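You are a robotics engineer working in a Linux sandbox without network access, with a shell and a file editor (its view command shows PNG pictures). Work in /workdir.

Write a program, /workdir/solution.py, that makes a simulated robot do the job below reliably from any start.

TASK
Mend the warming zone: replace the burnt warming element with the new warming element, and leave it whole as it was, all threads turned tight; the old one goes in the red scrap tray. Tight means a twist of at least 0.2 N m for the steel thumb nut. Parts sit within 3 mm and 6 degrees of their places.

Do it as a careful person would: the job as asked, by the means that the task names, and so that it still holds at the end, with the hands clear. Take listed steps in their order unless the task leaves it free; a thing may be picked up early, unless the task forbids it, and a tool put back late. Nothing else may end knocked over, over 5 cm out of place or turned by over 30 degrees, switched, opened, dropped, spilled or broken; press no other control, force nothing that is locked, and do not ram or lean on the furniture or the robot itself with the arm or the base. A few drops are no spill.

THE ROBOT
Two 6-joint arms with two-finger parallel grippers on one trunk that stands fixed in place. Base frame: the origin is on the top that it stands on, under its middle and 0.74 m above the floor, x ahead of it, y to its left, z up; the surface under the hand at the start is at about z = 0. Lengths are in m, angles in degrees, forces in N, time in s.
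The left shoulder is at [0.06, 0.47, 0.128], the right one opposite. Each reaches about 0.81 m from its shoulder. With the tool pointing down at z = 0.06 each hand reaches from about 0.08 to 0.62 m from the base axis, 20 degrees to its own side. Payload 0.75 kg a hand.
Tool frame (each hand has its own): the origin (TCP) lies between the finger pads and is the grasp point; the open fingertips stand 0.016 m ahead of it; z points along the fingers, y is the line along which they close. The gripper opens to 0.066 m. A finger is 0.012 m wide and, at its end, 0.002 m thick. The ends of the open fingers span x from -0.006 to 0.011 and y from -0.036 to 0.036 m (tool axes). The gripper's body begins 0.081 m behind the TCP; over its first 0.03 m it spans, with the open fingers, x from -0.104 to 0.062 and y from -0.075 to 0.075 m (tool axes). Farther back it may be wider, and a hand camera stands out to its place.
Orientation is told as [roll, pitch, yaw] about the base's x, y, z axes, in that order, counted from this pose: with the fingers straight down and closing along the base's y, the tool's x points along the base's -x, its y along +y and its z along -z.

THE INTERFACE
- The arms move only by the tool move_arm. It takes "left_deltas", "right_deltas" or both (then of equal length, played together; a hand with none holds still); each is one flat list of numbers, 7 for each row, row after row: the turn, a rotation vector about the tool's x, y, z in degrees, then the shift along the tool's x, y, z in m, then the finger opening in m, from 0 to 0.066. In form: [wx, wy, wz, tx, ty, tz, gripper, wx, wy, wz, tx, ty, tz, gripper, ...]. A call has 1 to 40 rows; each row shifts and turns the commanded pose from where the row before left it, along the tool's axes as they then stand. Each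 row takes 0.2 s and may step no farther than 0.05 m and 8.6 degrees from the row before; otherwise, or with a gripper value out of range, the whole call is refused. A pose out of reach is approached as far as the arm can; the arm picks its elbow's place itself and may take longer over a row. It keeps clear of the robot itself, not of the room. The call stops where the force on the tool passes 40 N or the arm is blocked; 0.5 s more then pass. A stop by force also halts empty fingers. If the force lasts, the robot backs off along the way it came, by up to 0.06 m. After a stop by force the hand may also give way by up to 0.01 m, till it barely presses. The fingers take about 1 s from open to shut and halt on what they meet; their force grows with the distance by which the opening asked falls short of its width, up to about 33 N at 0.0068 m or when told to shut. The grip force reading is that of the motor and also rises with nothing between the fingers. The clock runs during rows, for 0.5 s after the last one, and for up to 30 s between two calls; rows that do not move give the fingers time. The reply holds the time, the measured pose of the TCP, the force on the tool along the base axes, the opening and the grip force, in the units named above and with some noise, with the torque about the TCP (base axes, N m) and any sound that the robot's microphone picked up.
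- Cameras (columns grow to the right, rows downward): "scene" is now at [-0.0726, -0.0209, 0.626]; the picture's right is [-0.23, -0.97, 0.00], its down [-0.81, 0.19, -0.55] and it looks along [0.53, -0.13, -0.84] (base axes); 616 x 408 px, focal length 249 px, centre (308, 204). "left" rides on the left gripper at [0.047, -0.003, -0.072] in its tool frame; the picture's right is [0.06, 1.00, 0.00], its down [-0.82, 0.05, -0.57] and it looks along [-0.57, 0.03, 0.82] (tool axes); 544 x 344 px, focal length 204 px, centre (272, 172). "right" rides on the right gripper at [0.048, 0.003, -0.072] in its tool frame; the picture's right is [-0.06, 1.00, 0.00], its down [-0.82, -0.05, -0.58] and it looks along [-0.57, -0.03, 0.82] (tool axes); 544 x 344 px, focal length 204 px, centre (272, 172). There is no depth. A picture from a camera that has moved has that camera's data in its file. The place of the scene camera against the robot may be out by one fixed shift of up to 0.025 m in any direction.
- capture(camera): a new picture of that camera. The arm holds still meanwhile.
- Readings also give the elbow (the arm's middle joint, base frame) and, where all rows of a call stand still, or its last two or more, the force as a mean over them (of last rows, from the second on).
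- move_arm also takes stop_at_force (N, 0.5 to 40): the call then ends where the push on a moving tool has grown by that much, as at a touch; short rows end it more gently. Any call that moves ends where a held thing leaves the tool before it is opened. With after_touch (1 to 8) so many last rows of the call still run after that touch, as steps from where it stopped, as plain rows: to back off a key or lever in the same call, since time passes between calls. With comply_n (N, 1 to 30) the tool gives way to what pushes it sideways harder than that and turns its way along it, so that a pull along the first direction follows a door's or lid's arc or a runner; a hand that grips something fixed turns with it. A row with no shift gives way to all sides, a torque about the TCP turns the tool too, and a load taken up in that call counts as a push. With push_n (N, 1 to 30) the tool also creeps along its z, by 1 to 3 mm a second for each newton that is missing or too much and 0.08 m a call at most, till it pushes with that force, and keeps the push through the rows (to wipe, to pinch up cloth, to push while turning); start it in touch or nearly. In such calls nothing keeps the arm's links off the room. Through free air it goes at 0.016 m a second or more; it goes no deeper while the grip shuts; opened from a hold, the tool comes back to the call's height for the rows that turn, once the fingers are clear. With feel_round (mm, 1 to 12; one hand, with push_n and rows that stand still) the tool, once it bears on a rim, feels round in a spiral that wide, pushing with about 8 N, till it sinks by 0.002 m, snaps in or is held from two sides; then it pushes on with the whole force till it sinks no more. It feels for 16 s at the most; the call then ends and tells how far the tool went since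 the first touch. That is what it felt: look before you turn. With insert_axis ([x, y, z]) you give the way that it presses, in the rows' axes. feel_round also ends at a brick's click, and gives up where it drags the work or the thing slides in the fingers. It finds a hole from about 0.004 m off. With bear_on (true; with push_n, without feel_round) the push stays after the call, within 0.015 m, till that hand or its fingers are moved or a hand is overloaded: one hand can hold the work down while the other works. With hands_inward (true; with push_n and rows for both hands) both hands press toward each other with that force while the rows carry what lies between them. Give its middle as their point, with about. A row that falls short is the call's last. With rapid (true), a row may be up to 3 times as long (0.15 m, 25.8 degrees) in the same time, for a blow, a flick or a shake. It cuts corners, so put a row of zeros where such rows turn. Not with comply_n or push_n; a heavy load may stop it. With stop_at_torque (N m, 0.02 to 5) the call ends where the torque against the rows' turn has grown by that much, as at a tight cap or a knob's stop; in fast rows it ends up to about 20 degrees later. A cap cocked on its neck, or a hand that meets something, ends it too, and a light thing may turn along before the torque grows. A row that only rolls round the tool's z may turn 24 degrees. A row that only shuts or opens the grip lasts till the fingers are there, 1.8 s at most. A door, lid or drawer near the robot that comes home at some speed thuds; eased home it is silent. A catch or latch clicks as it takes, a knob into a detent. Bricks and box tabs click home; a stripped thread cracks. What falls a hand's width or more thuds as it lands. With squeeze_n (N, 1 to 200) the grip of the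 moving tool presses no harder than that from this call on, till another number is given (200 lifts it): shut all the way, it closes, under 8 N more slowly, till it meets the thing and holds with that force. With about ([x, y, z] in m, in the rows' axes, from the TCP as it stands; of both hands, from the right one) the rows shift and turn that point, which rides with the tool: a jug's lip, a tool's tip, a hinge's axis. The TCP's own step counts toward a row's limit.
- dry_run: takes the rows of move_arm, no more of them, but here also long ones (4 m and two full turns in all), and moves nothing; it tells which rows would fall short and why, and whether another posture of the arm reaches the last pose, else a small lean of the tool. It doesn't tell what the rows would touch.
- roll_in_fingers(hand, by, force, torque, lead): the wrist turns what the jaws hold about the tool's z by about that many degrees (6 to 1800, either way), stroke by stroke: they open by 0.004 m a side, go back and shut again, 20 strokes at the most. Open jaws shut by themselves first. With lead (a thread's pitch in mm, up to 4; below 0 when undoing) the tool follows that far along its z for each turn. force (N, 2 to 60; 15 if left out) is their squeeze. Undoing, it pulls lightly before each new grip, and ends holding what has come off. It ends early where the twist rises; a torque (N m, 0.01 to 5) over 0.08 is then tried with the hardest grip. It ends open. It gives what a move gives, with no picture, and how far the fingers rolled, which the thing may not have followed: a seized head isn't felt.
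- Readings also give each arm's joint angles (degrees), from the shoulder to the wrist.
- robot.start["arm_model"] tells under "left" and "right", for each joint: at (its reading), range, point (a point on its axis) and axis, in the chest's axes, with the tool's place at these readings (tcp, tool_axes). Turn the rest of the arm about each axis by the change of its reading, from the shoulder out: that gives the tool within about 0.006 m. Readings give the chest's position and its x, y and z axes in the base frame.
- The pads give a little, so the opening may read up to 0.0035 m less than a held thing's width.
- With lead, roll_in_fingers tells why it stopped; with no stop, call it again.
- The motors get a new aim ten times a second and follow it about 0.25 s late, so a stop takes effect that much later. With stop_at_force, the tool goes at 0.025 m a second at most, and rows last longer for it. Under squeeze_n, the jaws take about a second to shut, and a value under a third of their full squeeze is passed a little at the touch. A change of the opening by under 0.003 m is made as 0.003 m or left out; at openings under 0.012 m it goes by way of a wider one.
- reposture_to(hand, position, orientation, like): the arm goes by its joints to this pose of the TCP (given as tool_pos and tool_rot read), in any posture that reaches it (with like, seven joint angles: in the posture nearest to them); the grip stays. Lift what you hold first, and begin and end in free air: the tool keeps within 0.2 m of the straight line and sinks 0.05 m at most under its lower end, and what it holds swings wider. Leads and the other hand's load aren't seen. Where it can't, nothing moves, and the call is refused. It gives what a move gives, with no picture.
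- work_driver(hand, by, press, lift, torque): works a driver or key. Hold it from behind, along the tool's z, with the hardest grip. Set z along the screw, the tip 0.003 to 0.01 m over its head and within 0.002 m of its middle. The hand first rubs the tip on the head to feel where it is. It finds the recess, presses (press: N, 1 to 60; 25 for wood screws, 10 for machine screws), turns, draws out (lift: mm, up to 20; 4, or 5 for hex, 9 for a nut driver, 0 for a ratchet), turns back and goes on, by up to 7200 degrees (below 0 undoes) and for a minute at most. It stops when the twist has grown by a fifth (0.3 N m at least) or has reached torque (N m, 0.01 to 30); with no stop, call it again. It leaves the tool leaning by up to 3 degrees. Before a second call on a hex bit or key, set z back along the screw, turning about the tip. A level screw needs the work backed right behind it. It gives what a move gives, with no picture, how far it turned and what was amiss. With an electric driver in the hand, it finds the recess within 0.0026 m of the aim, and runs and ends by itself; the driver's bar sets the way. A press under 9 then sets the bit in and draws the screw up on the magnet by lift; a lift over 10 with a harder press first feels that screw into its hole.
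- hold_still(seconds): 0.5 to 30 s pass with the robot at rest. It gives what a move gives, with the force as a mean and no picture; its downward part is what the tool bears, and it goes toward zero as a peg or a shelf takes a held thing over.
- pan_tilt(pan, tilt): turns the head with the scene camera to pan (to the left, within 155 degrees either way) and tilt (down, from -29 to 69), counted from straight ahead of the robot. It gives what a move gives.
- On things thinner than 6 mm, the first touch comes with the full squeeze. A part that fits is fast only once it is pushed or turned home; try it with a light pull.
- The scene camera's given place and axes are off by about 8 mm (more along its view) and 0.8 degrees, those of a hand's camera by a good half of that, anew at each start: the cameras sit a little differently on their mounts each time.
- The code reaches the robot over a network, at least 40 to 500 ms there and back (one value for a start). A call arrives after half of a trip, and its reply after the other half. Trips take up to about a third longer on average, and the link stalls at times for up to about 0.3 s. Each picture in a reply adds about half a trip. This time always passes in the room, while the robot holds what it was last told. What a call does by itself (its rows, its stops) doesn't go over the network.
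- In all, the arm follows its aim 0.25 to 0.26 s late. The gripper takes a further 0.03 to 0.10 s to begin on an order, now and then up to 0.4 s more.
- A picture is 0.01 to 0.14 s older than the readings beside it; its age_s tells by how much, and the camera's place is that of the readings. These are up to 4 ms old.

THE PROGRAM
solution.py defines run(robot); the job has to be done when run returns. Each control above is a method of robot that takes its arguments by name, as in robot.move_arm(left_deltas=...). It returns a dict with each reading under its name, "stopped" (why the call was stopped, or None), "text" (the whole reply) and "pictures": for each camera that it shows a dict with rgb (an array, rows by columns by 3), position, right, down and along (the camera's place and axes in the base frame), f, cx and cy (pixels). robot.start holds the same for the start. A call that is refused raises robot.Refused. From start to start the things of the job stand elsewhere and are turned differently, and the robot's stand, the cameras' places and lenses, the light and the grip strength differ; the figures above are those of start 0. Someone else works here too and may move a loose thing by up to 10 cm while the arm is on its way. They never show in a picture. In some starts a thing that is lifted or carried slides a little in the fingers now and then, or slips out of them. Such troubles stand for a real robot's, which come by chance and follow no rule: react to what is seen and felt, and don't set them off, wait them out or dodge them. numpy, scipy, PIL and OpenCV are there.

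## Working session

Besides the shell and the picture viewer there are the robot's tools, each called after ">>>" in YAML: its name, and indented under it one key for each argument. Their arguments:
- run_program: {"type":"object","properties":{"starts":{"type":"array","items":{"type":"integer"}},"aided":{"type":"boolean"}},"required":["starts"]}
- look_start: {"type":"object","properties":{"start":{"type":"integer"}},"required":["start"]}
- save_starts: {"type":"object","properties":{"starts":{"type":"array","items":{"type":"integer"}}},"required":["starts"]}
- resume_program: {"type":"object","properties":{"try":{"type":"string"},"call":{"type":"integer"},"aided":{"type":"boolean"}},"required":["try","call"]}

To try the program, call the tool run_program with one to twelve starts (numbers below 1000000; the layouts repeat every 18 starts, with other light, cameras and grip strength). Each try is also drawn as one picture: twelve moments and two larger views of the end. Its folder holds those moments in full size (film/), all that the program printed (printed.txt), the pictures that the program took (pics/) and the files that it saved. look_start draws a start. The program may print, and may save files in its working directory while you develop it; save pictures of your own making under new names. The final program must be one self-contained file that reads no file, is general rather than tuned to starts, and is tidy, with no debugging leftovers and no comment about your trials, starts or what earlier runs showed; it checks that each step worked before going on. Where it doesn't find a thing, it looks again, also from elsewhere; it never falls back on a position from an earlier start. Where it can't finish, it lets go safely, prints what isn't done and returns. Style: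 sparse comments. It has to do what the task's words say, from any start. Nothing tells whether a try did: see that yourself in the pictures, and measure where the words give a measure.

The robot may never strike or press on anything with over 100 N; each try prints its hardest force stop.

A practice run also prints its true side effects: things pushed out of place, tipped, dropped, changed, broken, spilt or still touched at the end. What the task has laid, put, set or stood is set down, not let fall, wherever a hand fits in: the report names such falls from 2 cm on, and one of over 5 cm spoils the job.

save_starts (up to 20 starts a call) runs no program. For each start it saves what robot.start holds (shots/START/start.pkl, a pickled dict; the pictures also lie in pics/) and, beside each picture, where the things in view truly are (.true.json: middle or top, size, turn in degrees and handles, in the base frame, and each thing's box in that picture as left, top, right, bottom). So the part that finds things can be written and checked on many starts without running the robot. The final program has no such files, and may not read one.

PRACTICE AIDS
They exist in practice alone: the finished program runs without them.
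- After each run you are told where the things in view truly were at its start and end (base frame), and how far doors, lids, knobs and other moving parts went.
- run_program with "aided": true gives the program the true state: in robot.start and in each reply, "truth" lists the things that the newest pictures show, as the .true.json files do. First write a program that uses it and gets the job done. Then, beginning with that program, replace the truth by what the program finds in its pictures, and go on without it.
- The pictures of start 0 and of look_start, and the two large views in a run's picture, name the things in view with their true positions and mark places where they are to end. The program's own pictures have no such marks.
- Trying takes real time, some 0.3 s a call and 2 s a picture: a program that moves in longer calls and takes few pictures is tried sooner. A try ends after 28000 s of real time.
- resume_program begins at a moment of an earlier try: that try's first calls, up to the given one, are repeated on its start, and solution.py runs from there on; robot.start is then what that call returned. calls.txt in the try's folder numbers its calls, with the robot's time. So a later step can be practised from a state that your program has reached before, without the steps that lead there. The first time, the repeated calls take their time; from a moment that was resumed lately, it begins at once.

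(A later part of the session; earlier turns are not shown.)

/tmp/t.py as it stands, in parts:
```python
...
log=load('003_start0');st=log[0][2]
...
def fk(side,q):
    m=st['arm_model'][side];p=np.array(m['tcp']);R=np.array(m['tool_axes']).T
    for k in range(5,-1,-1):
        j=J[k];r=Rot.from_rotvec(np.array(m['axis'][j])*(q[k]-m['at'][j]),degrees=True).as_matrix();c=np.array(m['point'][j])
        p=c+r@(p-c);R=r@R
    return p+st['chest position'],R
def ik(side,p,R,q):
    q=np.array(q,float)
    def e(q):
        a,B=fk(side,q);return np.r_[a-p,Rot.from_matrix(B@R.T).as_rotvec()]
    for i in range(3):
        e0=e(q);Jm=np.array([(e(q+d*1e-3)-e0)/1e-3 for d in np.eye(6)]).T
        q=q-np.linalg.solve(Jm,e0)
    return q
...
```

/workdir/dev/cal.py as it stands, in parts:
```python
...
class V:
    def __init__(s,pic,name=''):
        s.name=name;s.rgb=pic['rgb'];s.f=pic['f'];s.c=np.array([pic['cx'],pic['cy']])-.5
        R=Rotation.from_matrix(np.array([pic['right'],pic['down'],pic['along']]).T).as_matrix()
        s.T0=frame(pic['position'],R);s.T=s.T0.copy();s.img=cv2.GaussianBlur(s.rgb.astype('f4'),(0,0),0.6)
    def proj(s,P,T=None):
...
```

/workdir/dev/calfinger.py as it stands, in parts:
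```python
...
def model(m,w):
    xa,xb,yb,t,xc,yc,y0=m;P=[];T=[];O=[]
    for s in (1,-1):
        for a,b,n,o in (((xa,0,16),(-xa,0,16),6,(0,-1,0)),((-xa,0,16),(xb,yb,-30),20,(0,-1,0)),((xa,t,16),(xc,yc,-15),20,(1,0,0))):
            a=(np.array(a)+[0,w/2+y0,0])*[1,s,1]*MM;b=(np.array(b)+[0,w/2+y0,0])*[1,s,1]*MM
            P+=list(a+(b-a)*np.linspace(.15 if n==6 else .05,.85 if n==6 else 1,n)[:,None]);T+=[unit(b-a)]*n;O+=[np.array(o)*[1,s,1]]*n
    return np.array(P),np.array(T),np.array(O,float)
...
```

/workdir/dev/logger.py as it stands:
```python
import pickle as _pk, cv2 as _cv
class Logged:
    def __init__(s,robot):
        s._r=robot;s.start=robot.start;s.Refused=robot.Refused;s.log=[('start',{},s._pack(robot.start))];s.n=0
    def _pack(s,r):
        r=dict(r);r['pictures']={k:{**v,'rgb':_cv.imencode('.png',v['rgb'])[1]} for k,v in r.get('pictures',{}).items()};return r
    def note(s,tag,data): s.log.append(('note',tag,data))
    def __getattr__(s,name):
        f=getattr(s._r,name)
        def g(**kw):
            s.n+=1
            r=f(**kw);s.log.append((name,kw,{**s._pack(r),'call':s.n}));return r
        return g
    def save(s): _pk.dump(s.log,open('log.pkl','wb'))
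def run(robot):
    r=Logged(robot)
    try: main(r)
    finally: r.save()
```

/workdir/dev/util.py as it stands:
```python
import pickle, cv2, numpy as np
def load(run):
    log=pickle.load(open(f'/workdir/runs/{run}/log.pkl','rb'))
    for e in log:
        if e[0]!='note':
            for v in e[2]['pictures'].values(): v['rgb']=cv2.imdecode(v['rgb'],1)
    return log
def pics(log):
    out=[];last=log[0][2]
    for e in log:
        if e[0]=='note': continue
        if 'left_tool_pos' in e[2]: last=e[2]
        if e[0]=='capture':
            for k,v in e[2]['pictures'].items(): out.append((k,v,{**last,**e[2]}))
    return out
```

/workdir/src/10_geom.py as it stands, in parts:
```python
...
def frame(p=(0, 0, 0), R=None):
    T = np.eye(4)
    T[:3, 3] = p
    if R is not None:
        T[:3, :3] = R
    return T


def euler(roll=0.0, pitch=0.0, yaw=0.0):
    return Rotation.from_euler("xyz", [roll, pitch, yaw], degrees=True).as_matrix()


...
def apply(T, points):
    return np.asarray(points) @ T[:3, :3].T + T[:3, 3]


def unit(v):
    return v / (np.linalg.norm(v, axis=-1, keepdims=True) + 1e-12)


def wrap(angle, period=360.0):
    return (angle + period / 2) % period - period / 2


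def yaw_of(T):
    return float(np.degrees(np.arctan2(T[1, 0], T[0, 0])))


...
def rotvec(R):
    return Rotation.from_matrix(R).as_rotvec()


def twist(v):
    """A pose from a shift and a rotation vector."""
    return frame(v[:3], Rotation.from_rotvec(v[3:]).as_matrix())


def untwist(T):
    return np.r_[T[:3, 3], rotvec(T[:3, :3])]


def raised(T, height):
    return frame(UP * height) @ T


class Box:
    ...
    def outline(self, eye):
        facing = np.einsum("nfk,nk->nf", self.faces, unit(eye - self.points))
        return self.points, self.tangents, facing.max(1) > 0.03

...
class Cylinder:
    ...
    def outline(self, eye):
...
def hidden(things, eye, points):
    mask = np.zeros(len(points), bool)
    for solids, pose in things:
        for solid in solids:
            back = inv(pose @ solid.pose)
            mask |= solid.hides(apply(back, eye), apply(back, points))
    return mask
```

View /tmp/a.png

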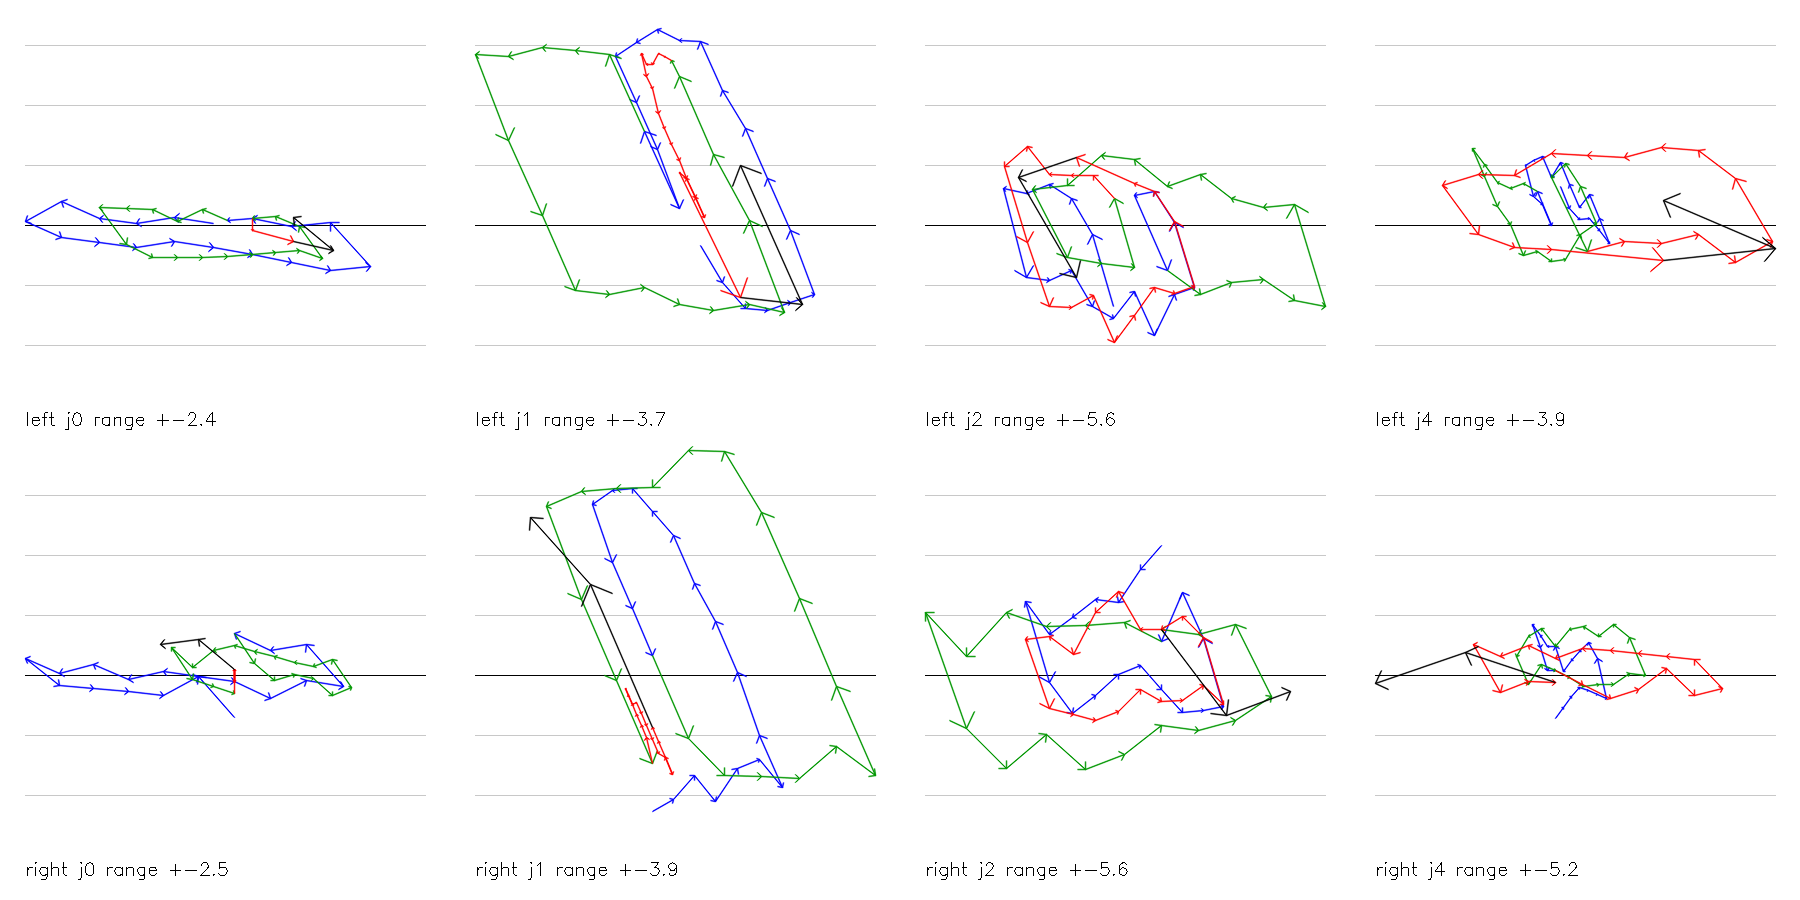

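```bash
cd /workdir; sed -i '/^D={/,$d' /tmp/t.py; cat >> /tmp/t.py <<'EOF'
D={'left':[],'right':[]}
for i,e in enumerate(log):
    if e[0]=='note':
        side,p,R=e[2];r=log[i-1][2];q=np.array(r[side+'_joint angles'])[J]
        if len(D[side])<75:
            a,B=fk(side,q);Jm=np.array([np.r_[(lambda c:np.r_[c[0]-a,Rot.from_matrix(c[1]@B.T).as_rotvec()])(fk(side,q+d*1e-3))]/np.radians(1e-3) for d in np.eye(6)]).T
            D[side].append((ik(side,p,R,q)-q,-Jm.T@np.r_[r[side+'_force'],r[side+'_moment']]))
for side in D:
    d=np.array(D[side][1:])
    for j in range(6):
        x=np.radians(d[:,0,j]);y=d[:,1,j];k,b=np.polyfit(x,y,1)
        print(side,j,'kp %.1f inv %.1f b %.2f res %.2f'%(k,1/np.polyfit(y,x,1)[0],b,(y-k*x-b).std()),'off pct',np.percentile(d[:,0,j],[5,20,50,80,95]),'tau pct',np.percentile(y,[5,20,50,80,95]))
EOF
python3 /tmp/t.py
```

```text
left 0 kp 12.3 inv 713.7 b 0.00 res 0.23 off pct [-0.15 -0.05  0.05  0.21  0.29] tau pct [-0.32 -0.2   0.05  0.2   0.37]
left 1 kp -5.1 inv -335.9 b -0.26 res 0.56 off pct [-1.53 -1.41 -0.79  0.29  0.68] tau pct [-1.18 -0.62 -0.09  0.28  0.56]
left 2 kp 176.2 inv 241.5 b -0.20 res 0.81 off pct [-0.51 -0.33  0.22  0.55  0.71] tau pct [-2.06 -1.63  0.9   1.8   2.14]
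left 3 kp 5.6 inv 622.6 b 0.02 res 0.10 off pct [-0.06 -0.06 -0.06  0.    0.2 ] tau pct [-0.13 -0.08  0.02  0.11  0.16]
left 4 kp -132.4 inv -257.9 b -0.16 res 0.61 off pct [-0.6  -0.42 -0.18  0.08  0.27] tau pct [-1.13 -0.85  0.4   1.12  1.37]
left 5 kp 0.0 inv 4.8 b -0.00 res 0.02 off pct [-0.3  -0.17 -0.01  0.21  0.31] tau pct [-0.04 -0.02 -0.    0.01  0.03]
right 0 kp 23.7 inv 407.3 b 0.03 res 0.22 off pct [-0.25 -0.14  0.    0.06  0.17] tau pct [-0.33 -0.16  0.02  0.2   0.39]
right 1 kp -7.2 inv -174.4 b -0.13 res 0.56 off pct [-1.62 -1.34  0.1   0.7   0.89] tau pct [-0.92 -0.65 -0.15  0.4   0.89]
right 2 kp 184.4 inv 255.1 b 0.19 res 0.84 off pct [-0.67 -0.45 -0.04  0.32  0.53] tau pct [-2.09 -1.8   0.45  1.72  2.11]
right 3 kp 5.6 inv 675.3 b -0.02 res 0.10 off pct [0.14 0.14 0.24 0.24 0.36] tau pct [-0.15 -0.08 -0.    0.09  0.18]
right 4 kp -187.0 inv -381.8 b -0.13 res 0.71 off pct [-0.38 -0.24 -0.06  0.13  0.32] tau pct [-1.27 -1.    0.11  1.21  1.5 ]
right 5 kp 1.3 inv 23.2 b -0.00 res 0.02 off pct [-0.33 -0.15  0.16  0.3   0.4 ] tau pct [-0.05 -0.02  0.    0.02  0.03]
```

```bash
cd /workdir; sed -i '/^D={/,$d' /tmp/t.py; cat >> /tmp/t.py <<'EOF'
D={'left':[],'right':[]}
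for i,e in enumerate(log):
    if e[0]=='note':
        side,p,R=e[2];r=log[i-1][2];q=np.array(r[side+'_joint angles'])[J]
        if len(D[side])<75:
            a,B=fk(side,q);Jm=np.array([np.r_[(lambda c:np.r_[c[0]-a,Rot.from_matrix(c[1]@B.T).as_rotvec()])(fk(side,q+d*1e-3))]/np.radians(1e-3) for d in np.eye(6)]).T
            D[side].append((np.radians(ik(side,p,R,q)-q),Jm,np.r_[r[side+'_force'],r[side+'_moment']]))
for side in D:
  for name in ('pos',0.0,0.02,0.05,0.1,'w3','w10'):
    A=[];y=[]
    for o,Jm,F in D[side][1:]:
        if name=='pos': M=np.linalg.pinv(Jm[:3].T)
        elif isinstance(name,str): M=np.linalg.solve(Jm@Jm.T+np.diag([0,0,0,1,1,1])*float(name[1:]),Jm)[:3]
        else: M=np.linalg.solve(Jm@Jm.T+np.eye(6)*name**2,Jm)[:3]
        A.append(-np.c_[M*o,M]);y.append(F[:3])
    A=np.vstack(A);y=np.concatenate(y);x=np.linalg.lstsq(A,y,rcond=1e-4)[0]
    print(side,name,x[:6],(y-A@x).reshape(-1,3).std(0))
EOF
python3 /tmp/t.py
```

```text
left pos [ 21.92  47.25 279.4   34.49  71.19  -0.82] [1.4  2.06 1.44]
left 0.0 [16.9  64.32 65.41 -0.07 33.61  0.03] [0.93 1.27 0.94]
left 0.02 [16.96 65.15 66.74 -0.07 34.59  0.03] [0.93 1.28 0.94]
left 0.05 [17.21 69.15 73.84 -0.08 39.57  0.04] [0.93 1.29 0.98]
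left 0.1 [ 18.05  80.54 100.59  -0.11  54.69   0.04] [0.95 1.33 1.11]
left w3 [ 20.57  58.07 237.08  46.11  92.     0.48] [1.27 1.88 1.43]
left w10 [ 20.17  51.04 265.76  41.85  79.33   1.32] [1.36 2.   1.43]
right pos [ 32.92  43.44 317.73  51.91 139.37  -0.08] [1.28 2.22 1.38]
right 0.0 [28.85 57.96 58.97  0.15 18.78 -4.26] [0.92 1.52 1.02]
right 0.02 [29.15 58.93 59.95  0.15 23.44 -4.51] [0.92 1.52 1.02]
right 0.05 [29.05 63.48 66.31  0.14 41.65 -3.8 ] [0.93 1.51 1.04]
right 0.1 [25.06 75.11 96.63  0.06 72.93  3.47] [0.96 1.55 1.16]
right w3 [ 36.93  53.78 262.08  53.89 154.     1.71] [1.17 2.04 1.43]
right w10 [ 38.25  47.2  299.32  48.95 146.13 -41.58] [1.24 2.16 1.4 ]
```

```bash
cd /workdir; cat > src/20_parts.py <<'EOF'


# ---------------------------------------------------------------- shapes, in millimetres

STUD_Y = 95.0
PLATE = [Box((-92, 98), (-120, 120), (12, 14), n=45, edges="top")]
NUT = [Cylinder(12.5, (0, 15.2), bore=3.05)]
CLAMP = [Box((-11.8, 39.2), (-11, 11), (0, 9.9), n=10)]
ELEMENT = [Cylinder(65, (0, 20), n=90, bore=55.7, edges="none"),
           Cylinder(63.9, (20, 30), n=90, bore=55.7, edges="top"),
           Box((-80.4, -60), (-17.5, 17.5), (2, 15), edges="upper")]
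LIMITER = [Box((-10.8, 10.8), (-18.8, 18.8), (0, 20)),
           Cylinder(2.2, (-147, -10.8), at(z=12.3, pitch=90), edges="sides", sides=20)]

FINGER_EDGES = [((6.8, -0.1, 16), (-2.8, -0.1, 16), (0, -1, 0), np.linspace(0.15, 0.85, 6)),
                ((-2.8, -0.1, 16), (-19.3, 4.5, -30), (0, -1, 0), np.linspace(0.05, 1, 20)),
                ((6.8, 2.2, 16), (13.2, 15.5, -15), (1, 0, 0), np.linspace(0.05, 1, 20))]
FINGER_HULLS = [[(6.8, 0, 16), (-2.8, 0, 16), (6.8, 2.4, 16), (-26.5, 6.6, -50), (18.4, 26.2, -40), (23.5, 4.6, -30),
                 (-10, 40, -50)],
                [(23, 4.6, -30), (23, 60, -30), (26, 6, -45), (26, 60, -45), (-26.5, 6.6, -50), (-26.5, 60, -50)]]
EOF
cat > src/30_vision.py <<'EOF'


# ---------------------------------------------------------------- pictures

def sample(image, uv, how=cv2.INTER_LINEAR):
    uv = uv.astype(np.float32)
    return np.concatenate([cv2.remap(image, part[..., 0], part[..., 1], how, borderMode=cv2.BORDER_REPLICATE)
                           for part in np.array_split(uv, len(uv) // 20000 + 1)])


def warmth(rgb):
    return (rgb[..., 0] - rgb[..., 2]) / (rgb.sum(-1) + 10)


def strongest(steps, slope, weight):
    """Sub-pixel place and height of the best weighted peak in each row."""
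    peaks = np.zeros_like(slope)
    middle = slope[:, 1:-1]
    peaks[:, 1:-1] = np.where((middle > slope[:, :-2]) & (middle >= slope[:, 2:]), middle, 0)
    peaks *= weight > 0
    i = np.clip((np.sqrt(np.maximum(peaks, 0)) * weight).argmax(1), 1, len(steps) - 2)
    k = np.arange(len(slope))
    a, b, c = slope[k, i - 1], slope[k, i], slope[k, i + 1]
    return steps[i] + np.clip(0.25 * (a - c) / (a - 2 * b + c - 1e-9), -0.5, 0.5), peaks[k, i]


class View:
    """A picture and the believed pose of its camera."""

    def __init__(self, picture):
        self.rgb = np.asarray(picture["rgb"], np.float32)
        self.smooth = cv2.GaussianBlur(self.rgb, (0, 0), 0.6)
        self.f = picture["f"]
        self.centre = np.array([picture["cx"], picture["cy"]]) - 0.5
        axes = np.array([picture["right"], picture["down"], picture["along"]]).T
        self.pose = frame(picture["position"], Rotation.from_matrix(axes).as_matrix())
        self.blocked = np.zeros(self.rgb.shape[:2], bool)

    @property
    def eye(self):
        return self.pose[:3, 3]

    def pixels(self, local):
        return local[..., :2] / np.maximum(local[..., 2:], 1e-3) * self.f + self.centre

    def project(self, points):
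        return self.pixels(apply(inv(self.pose), points))

    def ground(self, uv, height):
        rays = np.concatenate([(uv - self.centre) / self.f, np.ones_like(uv[..., :1])], -1) @ self.pose[:3, :3].T
        return self.eye + rays * (height - self.eye[2]) / np.minimum(rays[..., 2:], -1e-3)

    def shows(self, uv, margin=3):
        h, w = self.blocked.shape
        inside = (uv[..., 0] > margin) & (uv[..., 0] < w - 1 - margin)
        inside &= (uv[..., 1] > margin) & (uv[..., 1] < h - 1 - margin)
        index = np.where(inside[..., None], uv, 0).round().astype(int)
        return inside & ~self.blocked[index[..., 1], index[..., 0]]

    def normals(self, points, tangents, outward=None):
        uv = self.project(points)
        normals = unit(self.project(points + tangents * 1e-4) - uv)[..., ::-1] * [1, -1]
        if outward is not None:
            normals *= np.sign(((self.project(points + outward * MM) - uv) * normals).sum(-1, keepdims=True))
        return uv, normals

    def profiles(self, uv, normals, reach):
        steps = np.arange(-reach - 3, reach + 3.01, 0.5)
        across = uv[:, None] + normals[:, None] * steps[:, None]
        along = (normals[:, ::-1] * [1, -1])[:, None]
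        return steps, sum(sample(self.smooth, across + k * along, cv2.INTER_CUBIC) for k in (-1, 0, 1)) / 3

    def edges(self, uv, normals, reach, kind="any"):
        """Offset and strength of the picture's edge near each sample, along its normal."""
        if not len(uv):
            return np.zeros(0), np.zeros(0)
        steps, colour = self.profiles(uv, normals, reach)
        slope = gaussian_filter1d(colour, 1.0, axis=1, order=1) * 2
        weight = np.exp(-2.0 * (steps / reach) ** 2) * (np.abs(steps) <= reach) * np.ones((len(uv), 1))
        inner, outer = np.roll(colour, 5, 1), np.roll(colour, -5, 1)
        if kind == "plate":
            weight *= (warmth(outer) - warmth(inner) > 0.06) & (warmth(inner) < 0.6 * warmth(outer))
        elif kind == "finger":
            weight *= (inner.max(2) < 85) & (slope.sum(2) > 0)
        return strongest(steps, np.linalg.norm(slope, axis=2), weight)

    def jacobian(self, pose, points, normals):
        """Pixels along the normals for a small twist of a thing in its own frame."""
        to_camera = inv(self.pose) @ pose
        local = apply(to_camera, points)
        pull = np.c_[normals, -(normals * local[:, :2]).sum(1) / local[:, 2]] * self.f / local[:, 2:]
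        pull = pull @ to_camera[:3, :3]
        return np.c_[pull, np.cross(points, pull)]


def spread(shift, turn):
    """Covariance of a twist from deviations in millimetres and degrees."""
    return np.diag(np.r_[np.ones(3) * shift * MM, np.radians(np.ones(3) * turn)] ** 2)


def adjoint(T):
    R, p = T[:3, :3], T[:3, 3]
    return np.block([[R, np.cross(p, R.T).T], [np.zeros((3, 3)), R]])


def robust_step(J, offsets, trust, prior, drift, scale):
    step = np.zeros(6)
    for widen in (3, 2, 1.4, 1, 1, 1):
        weight = trust / (1 + ((J @ step - offsets) / (scale * widen)) ** 2) ** 2 / max(scale, 0.7) ** 2
        information = J.T @ (J * weight[:, None])
        step = np.linalg.solve(information + prior, J.T @ (weight * offsets) - prior @ drift)
    return step, information


class Fit:
    """A shape laid on the edges of a picture, starting from a guess with the given covariance."""

    def __init__(self, view, solids, guess, covariance, others=(), reaches=(5, 3, 2, 2), start=None, plate=False):
        prior = np.linalg.inv(covariance)
        self.pose = guess if start is None else start
        for reach in reaches:
            points, tangents, seen = outline(solids, self.pose, view.eye)
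            outward = np.zeros_like(points)
            if plate:
                outward[:len(solids[0].faces)] = solids[0].faces.sum(1) * [1, 1, 0]
            world = apply(self.pose, points)
            seen &= view.shows(view.project(world))
            seen[seen] = ~hidden([(solids, self.pose), *others], view.eye, world[seen])
            R = self.pose[:3, :3]
            rim = outward.any(1)
            rows = []
            for kind, chosen in (("plate", seen & rim), ("any", seen & ~rim & (reach <= 6 or not plate))):
                uv, normals = view.normals(world[chosen], tangents[chosen] @ R.T,
                                           outward[chosen] @ R.T if kind == "plate" else None)
                rows.append((view.jacobian(self.pose, points[chosen], normals), *view.edges(uv, normals, reach, kind)))
            J, offsets, strength = (np.concatenate(column) for column in zip(*rows))
            trust = np.clip((strength - 2) / 6, 0, 1)
            step, self.information = robust_step(J, offsets, trust, prior, untwist(inv(guess) @ self.pose), reach / 3)
            self.pose = self.pose @ twist(step)
        agreement = trust * np.exp(-((J @ step - offsets) / 0.9) ** 2)
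        self.seen = len(offsets)
        self.support = agreement.sum()
        self.share = self.support / max(self.seen, 1)


def finger_edges(width):
    points, tangents, outward = [], [], []
    for mirror in ([1, 1, 1], [1, -1, 1]):
        for a, b, out, steps in FINGER_EDGES:
            a, b = ((np.array(end) * MM + [0, width / 2, 0]) * mirror for end in (a, b))
            points += list(a + (b - a) * steps[:, None])
            tangents += [unit(b - a)] * len(steps)
            outward += [np.multiply(out, mirror)] * len(steps)
    return np.array(points), np.array(tangents), np.array(outward, float)


def finger_mask(view, mount, width):
    mask = np.zeros(view.blocked.shape, np.uint8)
    for mirror in ([1, 1, 1], [1, -1, 1]):
        for hull in FINGER_HULLS:
            uv = view.pixels(apply(inv(mount), (np.array(hull) * MM + [0, width / 2, 0]) * mirror))
            cv2.fillConvexPoly(mask, cv2.convexHull(uv.round().astype(np.int32)), 1)
    return cv2.dilate(mask, np.ones((7, 7), np.uint8)) > 0


def find_mount(view, nominal, width):
    """The camera's pose on the hand, from the fingers' outline, and the share of the outline that agrees."""
    points, tangents, outward = finger_edges(width)
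    view.pose = nominal
    normals = view.normals(points, tangents, outward)[1]
    across, along = np.arange(-12, 12.1), np.arange(-20, 20.1, 2)
    shifts = np.stack(np.meshgrid(across, across, along), -1).reshape(-1, 3) * MM
    uv = view.pixels(apply(inv(nominal), points) - shifts[:, None])
    light = np.log(cv2.GaussianBlur(view.rgb.max(2), (0, 0), 1.5) + 10)
    contrast = np.clip(sample(light, uv + 2 * normals) - sample(light, uv - 2 * normals), -0.6, 0.6)
    view.pose = nominal @ frame(shifts[(contrast @ np.exp(points[:, 2] / 0.015)).argmax()])
    A = adjoint(nominal)
    prior = np.linalg.inv(A @ spread(8, 0.6) @ A.T)
    for reach in (10, 6, 4, 3, 2, 2):
        uv, normals = view.normals(points, tangents, outward)
        offsets, strength = view.edges(uv, normals, reach, "finger")
        trust = np.clip((strength - 4) / 8, 0, 1) * view.shows(uv)
        J = view.jacobian(np.eye(4), points, normals)
        step, _ = robust_step(J, offsets, trust, prior, untwist(nominal @ inv(view.pose)), reach / 3)
        view.pose = inv(twist(step)) @ view.pose
    return view.pose, (trust * (np.abs(J @ step - offsets) < 0.5)).sum() / view.shows(uv).sum()
EOF
cat > src/40_arm.py <<'EOF'


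# ---------------------------------------------------------------- arms

class Trouble(Exception):
    """A step didn't work."""


def hand(position, yaw, lean=None):
    """The hand pointing down, its camera looking along yaw, and then leaned by a rotation vector."""
    R = euler(yaw=yaw) @ DOWNWARD
    return frame(position, R if lean is None else Rotation.from_rotvec(lean).as_matrix() @ R)


def heading(T):
    return yaw_of(T @ frame(R=DOWNWARD))


def gap(a, b):
    """Shift and turn from pose b to pose a, in the base axes."""
    return np.r_[a[:3, 3] - b[:3, 3], rotvec(a[:3, :3] @ b[:3, :3].T)]


def nudged(T, change):
    return frame(T[:3, 3] + change[:3], Rotation.from_rotvec(change[3:]).as_matrix() @ T[:3, :3])


class Chain:
    JOINTS = [0, 1, 3, 4, 5, 6]

    def __init__(self, model, chest):
        self.zero = np.radians(model["at"])[self.JOINTS]
        self.limits = np.radians(model["range"])[self.JOINTS]
        self.points = apply(chest, model["point"])[self.JOINTS]
        self.axes = unit(np.array(model["axis"])[self.JOINTS] @ chest[:3, :3].T)
        self.tool = chest @ frame(model["tcp"], Rotation.from_matrix(np.transpose(model["tool_axes"])).as_matrix())

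    def forward(self, q):
        turns = Rotation.from_rotvec(self.axes * (q - self.zero)[:, None]).as_matrix()
        T, axes, points = np.eye(4), [], []
        for R, axis, point in zip(turns, self.axes, self.points):
            axes.append(T[:3, :3] @ axis)
            points.append(apply(T, point))
            T = T @ frame(point - R @ point, R)
        T = T @ self.tool
        return T, np.c_[np.cross(axes, T[:3, 3] - points), axes].T

    def solve(self, T, q):
        """Joint angles for a pose, found from q; None where it is out of reach."""
        for _ in range(40):
            here, J = self.forward(q)
            error = gap(T, here)
            if np.abs(error).max() < 2e-5:
                return q
            step = J.T @ np.linalg.solve(J @ J.T + 1e-6 * np.eye(6), error)
            q = q + step / max(1.0, np.abs(step).max() / 0.35)
        return None

    def posture(self, T):
        """Joint angles for a pose with the wrist roll inside its range; None where there are none."""
        q = self.zero.copy()
        bearing = [np.arctan2(*(p[:3, 3] - self.points[0])[1::-1]) for p in (T, self.tool)]
        q[0] += wrap(bearing[0] - bearing[1], 2 * np.pi) * self.axes[0, 2]
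        q[5] += np.radians(wrap(heading(T) - heading(self.forward(q)[0]))) * np.sign(self.axes[5, 2])
        q = self.solve(T, q)
        if q is None:
            return None
        q[5] = wrap(q[5], 2 * np.pi)
        return q

    def room(self, q):
        """Degrees left to the nearest joint limit."""
        return -1.0 if q is None else np.degrees(min((q - self.limits[:, 0]).min(), (self.limits[:, 1] - q).min()))


class Drift:
    """Gaussian-process model of how far the hand truly is from its reading."""

    FIXED = np.r_[np.radians([0.5, 0.7, 0.7, 1, 1, 1]), 0.015, 0.015, 0.004, np.radians([2.5, 2.5, 2.5, 1.2]),
                  [0.001] * 3, np.radians([0.3] * 3)]

    def __init__(self):
        self.seen = []

    def basis(self, T, J):
        swing = np.r_[np.cross(UP, T[:3, 3] - [0.3, 0, 0]), UP]
        return np.c_[J, np.eye(6), swing, np.kron(np.eye(2), T[:3, :3])] * self.FIXED

    @staticmethod
    def kernel(a, b):
        (qa, Ja, Ba, na), (qb, Jb, Bb, nb) = ([np.array(c) for c in zip(*side)] for side in (a, b))
        apart = np.degrees(np.linalg.norm(qa[:, None, :5] - qb[None, :, :5], axis=2))
        local = 0.2 ** 2 * np.exp(-0.5 * (apart / 35) ** 2)
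        local += 0.07 ** 2 * np.exp(-apart / 15 - np.abs(na[:, None] - nb) / 4)
        K = np.einsum("aik,bjk,ab->aibj", Ja, Jb, local * np.radians(1) ** 2) + np.einsum("aik,bjk->aibj", Ba, Bb)
        return K.reshape(6 * len(a), 6 * len(b))

    def add(self, q, T, J, error, noise):
        count = self.seen[-1][0][3] + 1 if self.seen else 0
        self.seen = self.seen[-39:] + [((q, J, self.basis(T, J), count), error, noise + spread(0.2, 0.05))]
        places = [s[0] for s in self.seen]
        K = self.kernel(places, places)
        for i, s in enumerate(self.seen):
            K[6 * i:6 * i + 6, 6 * i:6 * i + 6] += s[2]
        self.inverse = np.linalg.inv(K)
        self.weights = self.inverse @ np.concatenate([s[1] for s in self.seen])

    def predict(self, q, T, J):
        here = [(q, J, self.basis(T, J), self.seen[-1][0][3] + 0.5 if self.seen else 0)]
        own = self.kernel(here, here)
        if not self.seen:
            return np.zeros(6), own
        K = self.kernel(here, [s[0] for s in self.seen])
        return K @ self.weights, own - K @ self.inverse @ K.T


class Arm:
    """One arm, moved by true poses: makes up for the joints' friction and for the readings' error."""

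    LEAD = np.radians([[-0.10, -1.48, -0.42, -0.20, -0.38, -0.30], [0.14, 0.72, 0.52, 0.20, 0.15, 0.30]])
    STIFFNESS = np.array([40.0, 62.0, 62.0, 30.0, 30.0, 10.0])
    OPEN = 0.066

    def __init__(self, robot, side):
        self.robot, self.side = robot, side
        start = robot.start
        self.chain = Chain(start["arm_model"][side], frame(start["chest position"], np.transpose(start["chest axes"])))
        self.drift = Drift()
        self.lead = self.LEAD.copy()
        self.take(start)
        self.command, self.grip = self.reading, self.OPEN
        self.mount = inv(self.reading) @ View(start["pictures"][side]).pose

    def take(self, reply):
        def value(name):
            return np.array(reply[f"{self.side}_{name}"], float)

        self.reading = frame(value("tool_pos"), euler(*value("tool_rot")) @ DOWNWARD)
        self.q = np.radians(value("joint angles"))[Chain.JOINTS]
        exact = self.chain.solve(self.reading, self.q)
        if exact is not None and np.abs(exact - self.q).max() < 0.02:
            self.q = exact
        self.width, self.force, self.moment = float(value("gripper_width")), value("force"), value("moment")
        self.stopped, self.text = reply["stopped"], reply["text"]

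    def error(self, q):
        return self.drift.predict(q, *self.chain.forward(q))

    @property
    def pose(self):
        return nudged(self.reading, self.error(self.q)[0])

    def room(self, T):
        q = self.chain.posture(T)
        return -1.0 if q is None else self.chain.room(self.chain.solve(nudged(T, -self.error(q)[0]), q))

    def plan(self, goals, speed, spin):
        """Joint angles, row by row, along straight lines through the goals."""
        q, here, path = self.q, self.reading, []
        for goal in goals:
            end = self.chain.posture(goal)
            if end is not None:
                goal = nudged(goal, -self.error(end)[0])
                end = self.chain.solve(goal, end)
            if self.chain.room(end) < 1:
                raise Trouble(f"the {self.side} hand can't reach {np.round(goal[:3, 3], 3)}")
            upright = np.sign(self.chain.axes[[0, 5], 2])
            about = np.degrees((end - q)[[0, 5]] @ upright)
            turn = about + wrap(heading(goal) - heading(here) - about)
            rest = gap(goal @ at(yaw=turn), here)
            n = int(np.ceil(max(np.linalg.norm(rest[:3]) / (0.2 * speed),
                                (abs(turn) + np.degrees(np.linalg.norm(rest[3:]))) / (0.2 * spin), 1)))
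            for k in np.arange(1, n + 1) / n:
                q = self.chain.solve(nudged(here, k * rest) @ at(yaw=-k * turn), q)
                if self.chain.room(q) < 0:
                    raise Trouble(f"the {self.side} hand has no way to {np.round(goal[:3, 3], 3)}")
                path.append(q)
            here = goal
        return path

    def send(self, commands, grip=None, **options):
        """Play commanded poses; False where the call was stopped."""
        self.grip = self.grip if grip is None else float(grip)
        rows, last = [], self.command
        for T in commands:
            change = gap(T, last)
            local = untwist(inv(last) @ T)
            most = 23.9 if np.abs(local[:5]).max() < 1e-9 else 8.5
            n = int(np.ceil(max(np.linalg.norm(change[:3]) / 0.049, np.degrees(np.linalg.norm(change[3:])) / most, 1)))
            for _ in range(n):
                following = nudged(last, change / n)
                step = untwist(inv(last) @ following)
                rows.append(np.round(np.r_[np.degrees(step[3:]), step[:3], self.grip], 7))
                last = following
        for i in range(0, len(rows), 40):
            deltas = np.ravel(rows[i:i + 40]).tolist()
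            self.take(self.robot.move_arm(**{f"{self.side}_deltas": deltas}, **options))
            if self.stopped:
                self.command = self.reading
                return False
        self.command = last
        return True

    def move(self, *goals, speed=0.15, spin=35.0, grip=None, push=None, wait=1, **options):
        """Go through true poses; push is a force, in the base axes, that the arm is to add at the end."""
        path = self.plan(goals, speed, spin)
        aim = self.chain.solve(self.command, self.q)
        offset = np.clip(0 * self.q if aim is None else aim - self.q, *self.lead)
        mark, way, commands = self.q, np.zeros(6, int), []
        for q in path:
            moved = np.abs(q - mark) > np.radians(0.04)
            way = np.where(moved, np.sign(q - mark), way).astype(int)
            mark = np.where(moved, q, mark)
            offset = np.where(way == 0, offset, np.where(way > 0, self.lead[1], self.lead[0]))
            commands.append(self.chain.forward(q + offset)[0])
        if push is not None:
            give = self.chain.forward(path[-1])[1][:3].T @ push / self.STIFFNESS
            n = int(np.ceil(np.linalg.norm(push) / 1.5))
            commands += [self.chain.forward(path[-1] + offset + give * k / n)[0] for k in range(1, n + 1)]
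        return self.send(commands + commands[-1:] * wait, grip, **options)

    def settle(self, goal, tolerance=0.7, tries=4, **options):
        """Move to a true pose in free air and correct until it is there; returns the millimetres left."""
        for _ in range(tries):
            before, target = self.q, self.plan([goal], 1.0, 200.0)[-1]
            if not self.move(goal, **options):
                raise Trouble(f"the {self.side} hand met something on its way")
            if np.abs(target - before).max() < 0.2:
                for j in np.flatnonzero(np.abs(target - before) > np.radians(0.04)):
                    self.lead[int(target[j] > before[j]), j] += 0.4 * np.clip(target[j] - self.q[j], -0.01, 0.01)
                self.lead = np.clip(self.lead, self.LEAD - 0.015, self.LEAD + 0.015)
            miss = gap(goal, self.pose)
            left = np.linalg.norm(miss * [1, 1, 0.6, 0.06, 0.06, 0.06]) / MM
            if left < tolerance:
                break
        return left

    def jaws(self, opening, wait=2, **options):
        self.send([self.command] * (1 + wait), opening, **options)

    def picture(self):
        view = View(self.robot.capture(camera=self.side)["pictures"][self.side])
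        view.pose = self.pose @ self.mount
        view.blocked = finger_mask(view, self.mount, self.width)
        return view

    def calibrate(self, picture):
        mount, share = find_mount(View(picture), inv(self.reading) @ View(picture).pose, self.width)
        self.mount = mount
        return share

    def locate(self, view, solids, place, others=()):
        """Correct the view, and what is known of the arm, by the board at its place."""
        error, covariance = self.error(self.q)
        believed = nudged(self.reading, error)
        A = adjoint(inv(place) @ frame(believed[:3, 3]))
        rough = np.sqrt(np.trace(covariance[:3, :3])) > 4 * MM
        fit = Fit(view, solids, place, A @ (covariance + spread(1, 0.4)) @ A.T, others, plate=True,
                  reaches=(40, 25, 12, 6, 3, 2, 2) if rough else (12, 6, 3, 2, 2))
        if fit.share > 0.35 and fit.support > 30:
            view.pose = place @ inv(fit.pose) @ view.pose
            noise = np.linalg.inv(A.T @ fit.information @ A + np.linalg.inv(spread(30, 10)))
            self.drift.add(self.q, *self.chain.forward(self.q), gap(view.pose @ inv(self.mount), self.reading), noise)
        return fit
EOF
cat > dev/exp1.py <<'EOF'
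np.set_printoptions(suppress=True,precision=2,linewidth=200)
def fm(e): return np.r_[e[:3]*1e3,np.degrees(e[3:])].round(2)
def truth(robot,name,near=None):
    for e in robot.log[::-1]:
        if e[0] in('capture','start') and e[2].get('truth'):
            c=[t for t in e[2]['truth'] if name in t['name'] and 'centre' in t]
            if c: return min(c,key=lambda t:0 if near is None else np.linalg.norm(np.array(t['centre'])-near))
def st(a,tag=''): print(tag,a.side,'p',a.pose[:3,3]*1e3,'yaw %.1f'%heading(a.pose),'cmd-read',fm(gap(a.command,a.reading)),'F',a.force,'M',a.moment,'w',a.width,a.stopped or '',[l for l in a.text.split('\n') if not l.startswith(('left_','right_','chest','head','t:')) and 'joints allow' not in l and 'stopped' not in l])
def setup(robot,B=None):
    global L,R,BB
    L,R=Arm(robot,'left'),Arm(robot,'right')
    for a in (L,R): print('cal',a.calibrate(robot.start['pictures'][a.side]),a.mount[:3,3]*1e3)
    BB=B
    return L,R
def look(a,extra=()):
    v=a.picture();b=a.pose;f=a.locate(v,PLATE,BB,[(ELEMENT,BB@at(z=14))]+[(NUT,BB@at(y=s*95,z=54)) for s in (1,-1)]+list(extra))
    print('  look %.2f %d'%(f.share,f.seen),'innov',fm(gap(v.pose@inv(a.mount),b)),'left',fm(gap(v.pose@inv(a.mount),a.pose)));return v
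EOF
cat > /tmp/main.py <<'EOF'
def main(robot):
    L,R=setup(robot,at(283,15,0))
    R.move(hand([0.25,-0.35,0.24],30))
    L.move(hand([0.283,0.10,0.16],-70));look(L)
    # stiffness on the bare table
    g=hand([0.13,0.13,0.03],-60);L.move(raised(g,.13));look(L);print(L.settle(g));look(L)
    for z in (.02,.016,.012): L.move(hand([0.13,0.13,z],-60),speed=.03);st(L,'z%.3f'%z)
    for F in (2,4,6,8): L.move(hand([0.13,0.13,.016],-60),speed=.03,push=-UP*F,wait=3);st(L,'F%d'%F)
    L.move(raised(g,.13))
    N=np.array([0.283,0.11,0.075])
    L.move(hand(N+UP*.07,-60));look(L)
    print(L.settle(hand(N+UP*.02,-60),grip=0.04));look(L)
    print(L.settle(hand(N+UP*.02,-210)));look(L)
    z=0
    for k in range(12):
        print(L.settle(hand(N+UP*z,-210),speed=.05));st(L)
        L.jaws(0.0);st(L,'shut')
        if k==0:
            for i in range(5): L.send([L.command@at(yaw=-4)]*2);st(L,'crack')
        n=14 if k==0 else 15
        L.send([L.command@at(yaw=-20*i) for i in range(1,n+1)]);st(L,'turned')
        L.jaws(0.04)
        L.send([L.command@at(yaw=20*i) for i in range(1,16)]);look(L)
        t=truth(robot,'nut',N);print(k,t)
        z=t['foot_top_z'][0]-0.054
EOF
cat src/[1-4]*.py dev/logger.py dev/exp1.py /tmp/main.py > solution.py
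cat > /tmp/t.py <<'EOF'
import pickle,time
exec(open('/workdir/solution.py').read())
class Fake: pass
for i in range(0,18,1):
    r=Fake();r.start=pickle.load(open(f'/workdir/shots/{i}/start.pkl','rb'));t=time.time();o=[]
    for s in ('left','right'):
        a=Arm(r,s);o+=[round(a.calibrate(r.start['pictures'][s]),2),a.mount[:3,3]*1e3]
    print(i,*o,round(time.time()-t,2))
t=time.time();print(np.degrees(a.plan([hand([.283,-.08,.1],210),hand([.283,-.08,.1],-80)],.15,35))[::6],time.time()-t)
EOF
python3 /tmp/t.py
```

```text
0 0.87 [ 43.44  -0.75 -69.01] 0.94 [ 54.95   3.15 -74.89] 0.16
1 0.95 [ 52.42  -5.74 -74.78] 0.89 [ 44.87   1.45 -77.78] 0.13
2 0.94 [ 44.24  -0.9  -70.82] 0.89 [ 52.96   1.32 -73.7 ] 0.13
3 0.95 [ 51.4   -2.87 -74.31] 0.92 [ 43.66   9.07 -68.11] 0.13
4 0.93 [ 44.59  -2.17 -70.72] 0.98 [ 50.21   3.8  -76.24] 0.13
5 1.0 [ 48.01   0.22 -72.05] 0.97 [ 44.53   5.5  -65.71] 0.14
6 0.95 [ 40.31   3.39 -67.1 ] 0.84 [ 44.56   0.99 -68.21] 0.13
7 0.88 [ 38.34  -5.38 -59.86] 0.91 [ 43.39  -0.97 -74.16] 0.13
8 1.0 [ 44.33  -5.01 -66.37] 0.98 [ 46.09   4.35 -72.37] 0.13
9 0.99 [ 48.56  -6.62 -69.4 ] 0.97 [ 49.13   4.42 -66.41] 0.13
10 0.98 [ 39.    -0.12 -62.4 ] 0.97 [ 47.71   3.68 -73.5 ] 0.13
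11 0.95 [ 49.9   -3.02 -76.44] 0.99 [ 48.73   2.09 -71.48] 0.13
12 0.95 [ 43.68  -3.94 -71.83] 0.95 [ 52.67  -3.78 -72.79] 0.13
13 1.0 [ 50.24  -2.67 -74.04] 0.97 [ 47.88   2.11 -65.43] 0.14
14 0.95 [ 44.48   1.52 -64.49] 0.93 [ 41.8    6.63 -74.4 ] 0.14
15 0.99 [ 44.56   1.74 -67.63] 1.0 [ 46.55  -1.06 -69.42] 0.13
16 1.0 [ 49.56  -6.3  -71.87] 0.64 [ 43.16   4.4  -79.49] 0.13
17 0.89 [ 46.14  -0.63 -76.07] 0.96 [ 55.57  -4.68 -78.9 ] 0.13
[[  53.59   25.75   52.93    0.22  102.08   46.65]
 [  54.86   23.2    62.1     0.17   95.33    7.28]
 [  56.16   21.64   69.58    0.1    89.26  -32.05]
 [  57.49   20.79   75.93    0.05   83.58  -71.33]
 [  58.85   20.55   81.41    0.01   78.17 -110.57]
 [  60.24   20.84   86.16   -0.02   72.96 -149.78]
 [  60.24   20.85   86.15   -0.04   72.99 -108.34]
 [  60.24   20.85   86.14   -0.04   73.03  -66.91]
 [  60.24   20.86   86.13   -0.02   73.06  -25.49]
 [  60.23   20.86   86.13    0.02   73.06   15.92]
 [  60.23   20.86   86.13    0.05   73.04   57.34]
 [  60.23   20.85   86.15    0.05   73.     98.76]
 [  60.23   20.84   86.16    0.03   72.97  140.2 ]] 0.030528783798217773
```

>>> run_program:
  starts: [0]
  aided: true

```text
start 0: the program ran to its end; ended at 276 s after 137 calls; force stops 1, the hardest at 48 N; side effects: none; picture: runs/004_start0/film.png
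truly, at the start (base frame, m): new warming element middle [0.198, 0.26, 0.015], turned -35.0 degrees; hold-down clamp middle [0.283, 0.096, 0.049], turned -90.0 degrees; hold-down clamp middle [0.283, -0.066, 0.049], turned 90.0 degrees; heat limiter middle [0.299, 0.015, 0.041], turned -90.0 degrees; steel thumb nut middle [0.283, 0.11, 0.062], turned -90.0 degrees; steel thumb nut middle [0.283, -0.08, 0.062], turned -90.0 degrees; burnt warming element middle [0.275, 0.015, 0.029], turned -90.0 degrees; red scrap tray top [0.304, -0.334, 0.004], turned -107.0 degrees; warming zone leaflet middle [0.524, 0.049, 0.133], turned -89.0 degrees; red scrap tray middle [0.304, -0.334, 0.015], turned -107.0 degrees
truly, at the end (base frame, m): new warming element middle [0.198, 0.26, 0.015], turned -35.0 degrees; hold-down clamp middle [0.283, 0.096, 0.049], turned -90.0 degrees; hold-down clamp middle [0.283, -0.066, 0.049], turned 90.0 degrees; heat limiter middle [0.299, 0.015, 0.041], turned -90.0 degrees; steel thumb nut middle [0.283, 0.11, 0.068], turned -105.0 degrees; steel thumb nut middle [0.283, -0.08, 0.062], turned -90.0 degrees; burnt warming element middle [0.275, 0.015, 0.029], turned -90.0 degrees; red scrap tray top [0.304, -0.334, 0.004], turned -107.0 degrees; warming zone leaflet middle [0.524, 0.049, 0.133], turned -89.0 degrees; red scrap tray middle [0.304, -0.334, 0.015], turned -107.0 degrees; white burner switch middle [0.237, -0.561, 0.026], turned -97.0 degrees; white burner switch middle [0.332, -0.56, 0.026], turned -84.0 degrees; brown burner switch middle [0.237, -0.645, 0.026], turned -86.0 degrees; brown burner switch middle [0.332, -0.645, 0.026], turned -93.0 degrees; red pilot light middle [0.413, -0.613, 0.018], turned 90.0 degrees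; lamp holder middle [0.413, -0.635, 0.01], turned -90.0 degrees
, 0.015], 'yaw': 73.0, 'tilt': 0, 'foot_top_z': [0.06, 0.075]}
0.4861915754467072
 left p [282.55 109.9   81.01] yaw 150.0 cmd-read [ 3.15 -0.81 -2.81  0.5  -0.27 -0.21] F [-4.5  5.4 -1. ] M [-0.11 -0.02  0.01] w 0.04  ['stops so far: 1, the hardest at 48 N']
shut left p [283.65 110.4   81.42] yaw 150.1 cmd-read [ 2.05 -1.31 -3.21  0.42 -0.22 -0.31] F [-3.2  5.4 -0.9] M [-0.1  -0.1  -0.03] w 0.0238  ['stops so far: 1, the hardest at 48 N']
turned left p [284.94 110.43  81.54] yaw 89.7 cmd-read [-0.55 -2.61 -3.31 -0.16 -0.4   0.09] F [-2.2  3.7  3. ] M [0.2  0.13 0.01] w 0.0238  ['stops so far: 1, the hardest at 48 N']
  look 0.85 42 innov [ 0.07  0.07 -0.05  0.    0.02 -0.14] left [ 0.06  0.05 -0.02  0.   -0.01 -0.11]
9 {'name': 'steel thumb nut', 'centre': [0.283, 0.11, 0.068], 'size': [0.026, 0.026, 0.015], 'yaw': 12.0, 'tilt': 0, 'foot_top_z': [0.06, 0.075]}
0.9161759009837835
 left p [282.68 110.82  81.19] yaw 149.8 cmd-read [-0.84 -0.23  9.42 -1.37 -1.14 -0.22] F [ 2.8 -3.8 -2.3] M [-0.01 -0.01 -0.04] w 0.04  ['stops so far: 1, the hardest at 48 N']
shut left p [282.37 110.82  81.8 ] yaw 149.8 cmd-read [-0.54 -0.23  8.82 -1.14 -0.93 -0.22] F [ 3.8 -6.  -0.8] M [0.16 0.11 0.01] w 0.0241  ['stops so far: 1, the hardest at 48 N']
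turned left p [284.03 110.09  82.94] yaw 89.8 cmd-read [-3.54 -0.83  7.72 -0.83 -0.56 -0.22] F [ 4.7 -4.4 -1.6] M [-0.07 -0.09 -0.04] w 0.0238  ['stops so far: 1, the hardest at 48 N']
  look 0.90 43 innov [ 0.01  0.06 -0.01  0.05 -0.    0.03] left [-0.04 -0.04  0.05  0.03 -0.01  0.  ]
10 {'name': 'steel thumb nut', 'centre': [0.283, 0.11, 0.068], 'size': [0.026, 0.026, 0.015], 'yaw': -47.0, 'tilt': 0, 'foot_top_z': [0.06, 0.075]}
3.104281418959332
 left p [284.7  108.3   84.06] yaw 150.0 cmd-read [ 1.62 -4.17 13.76 -1.88 -1.63 -0.34] F [ 0.6 -0.7 -3. ] M [ 0.16  0.09 -0.02] w 0.04  ['stops so far: 1, the hardest at 48 N']
shut left p [286.6  108.39  85.1 ] yaw 150.1 cmd-read [-0.28 -4.27 12.76 -1.87 -1.18 -0.45] F [ 0.1  3.3 -0.3] M [-0.02 -0.1  -0.02] w 0.0238  ['stops so far: 1, the hardest at 48 N']
turned left p [283.89 107.09  86.49] yaw 89.6 cmd-read [ 1.12 -4.27 11.36 -1.93 -1.45  0.05] F [ 1.8  1.3 -0.5] M [0.28 0.11 0.02] w 0.0238  ['stops so far: 1, the hardest at 48 N']
  look 0.87 50 innov [ 0.17  0.31 -0.03  0.01 -0.1   0.06] left [-0.02  0.08  0.06 -0.02 -0.08  0.02]
11 {'name': 'steel thumb nut', 'centre': [0.283, 0.11, 0.068], 'size': [0.026, 0.026, 0.015], 'yaw': -105.0, 'tilt': 0, 'foot_top_z': [0.06, 0.075]}
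```

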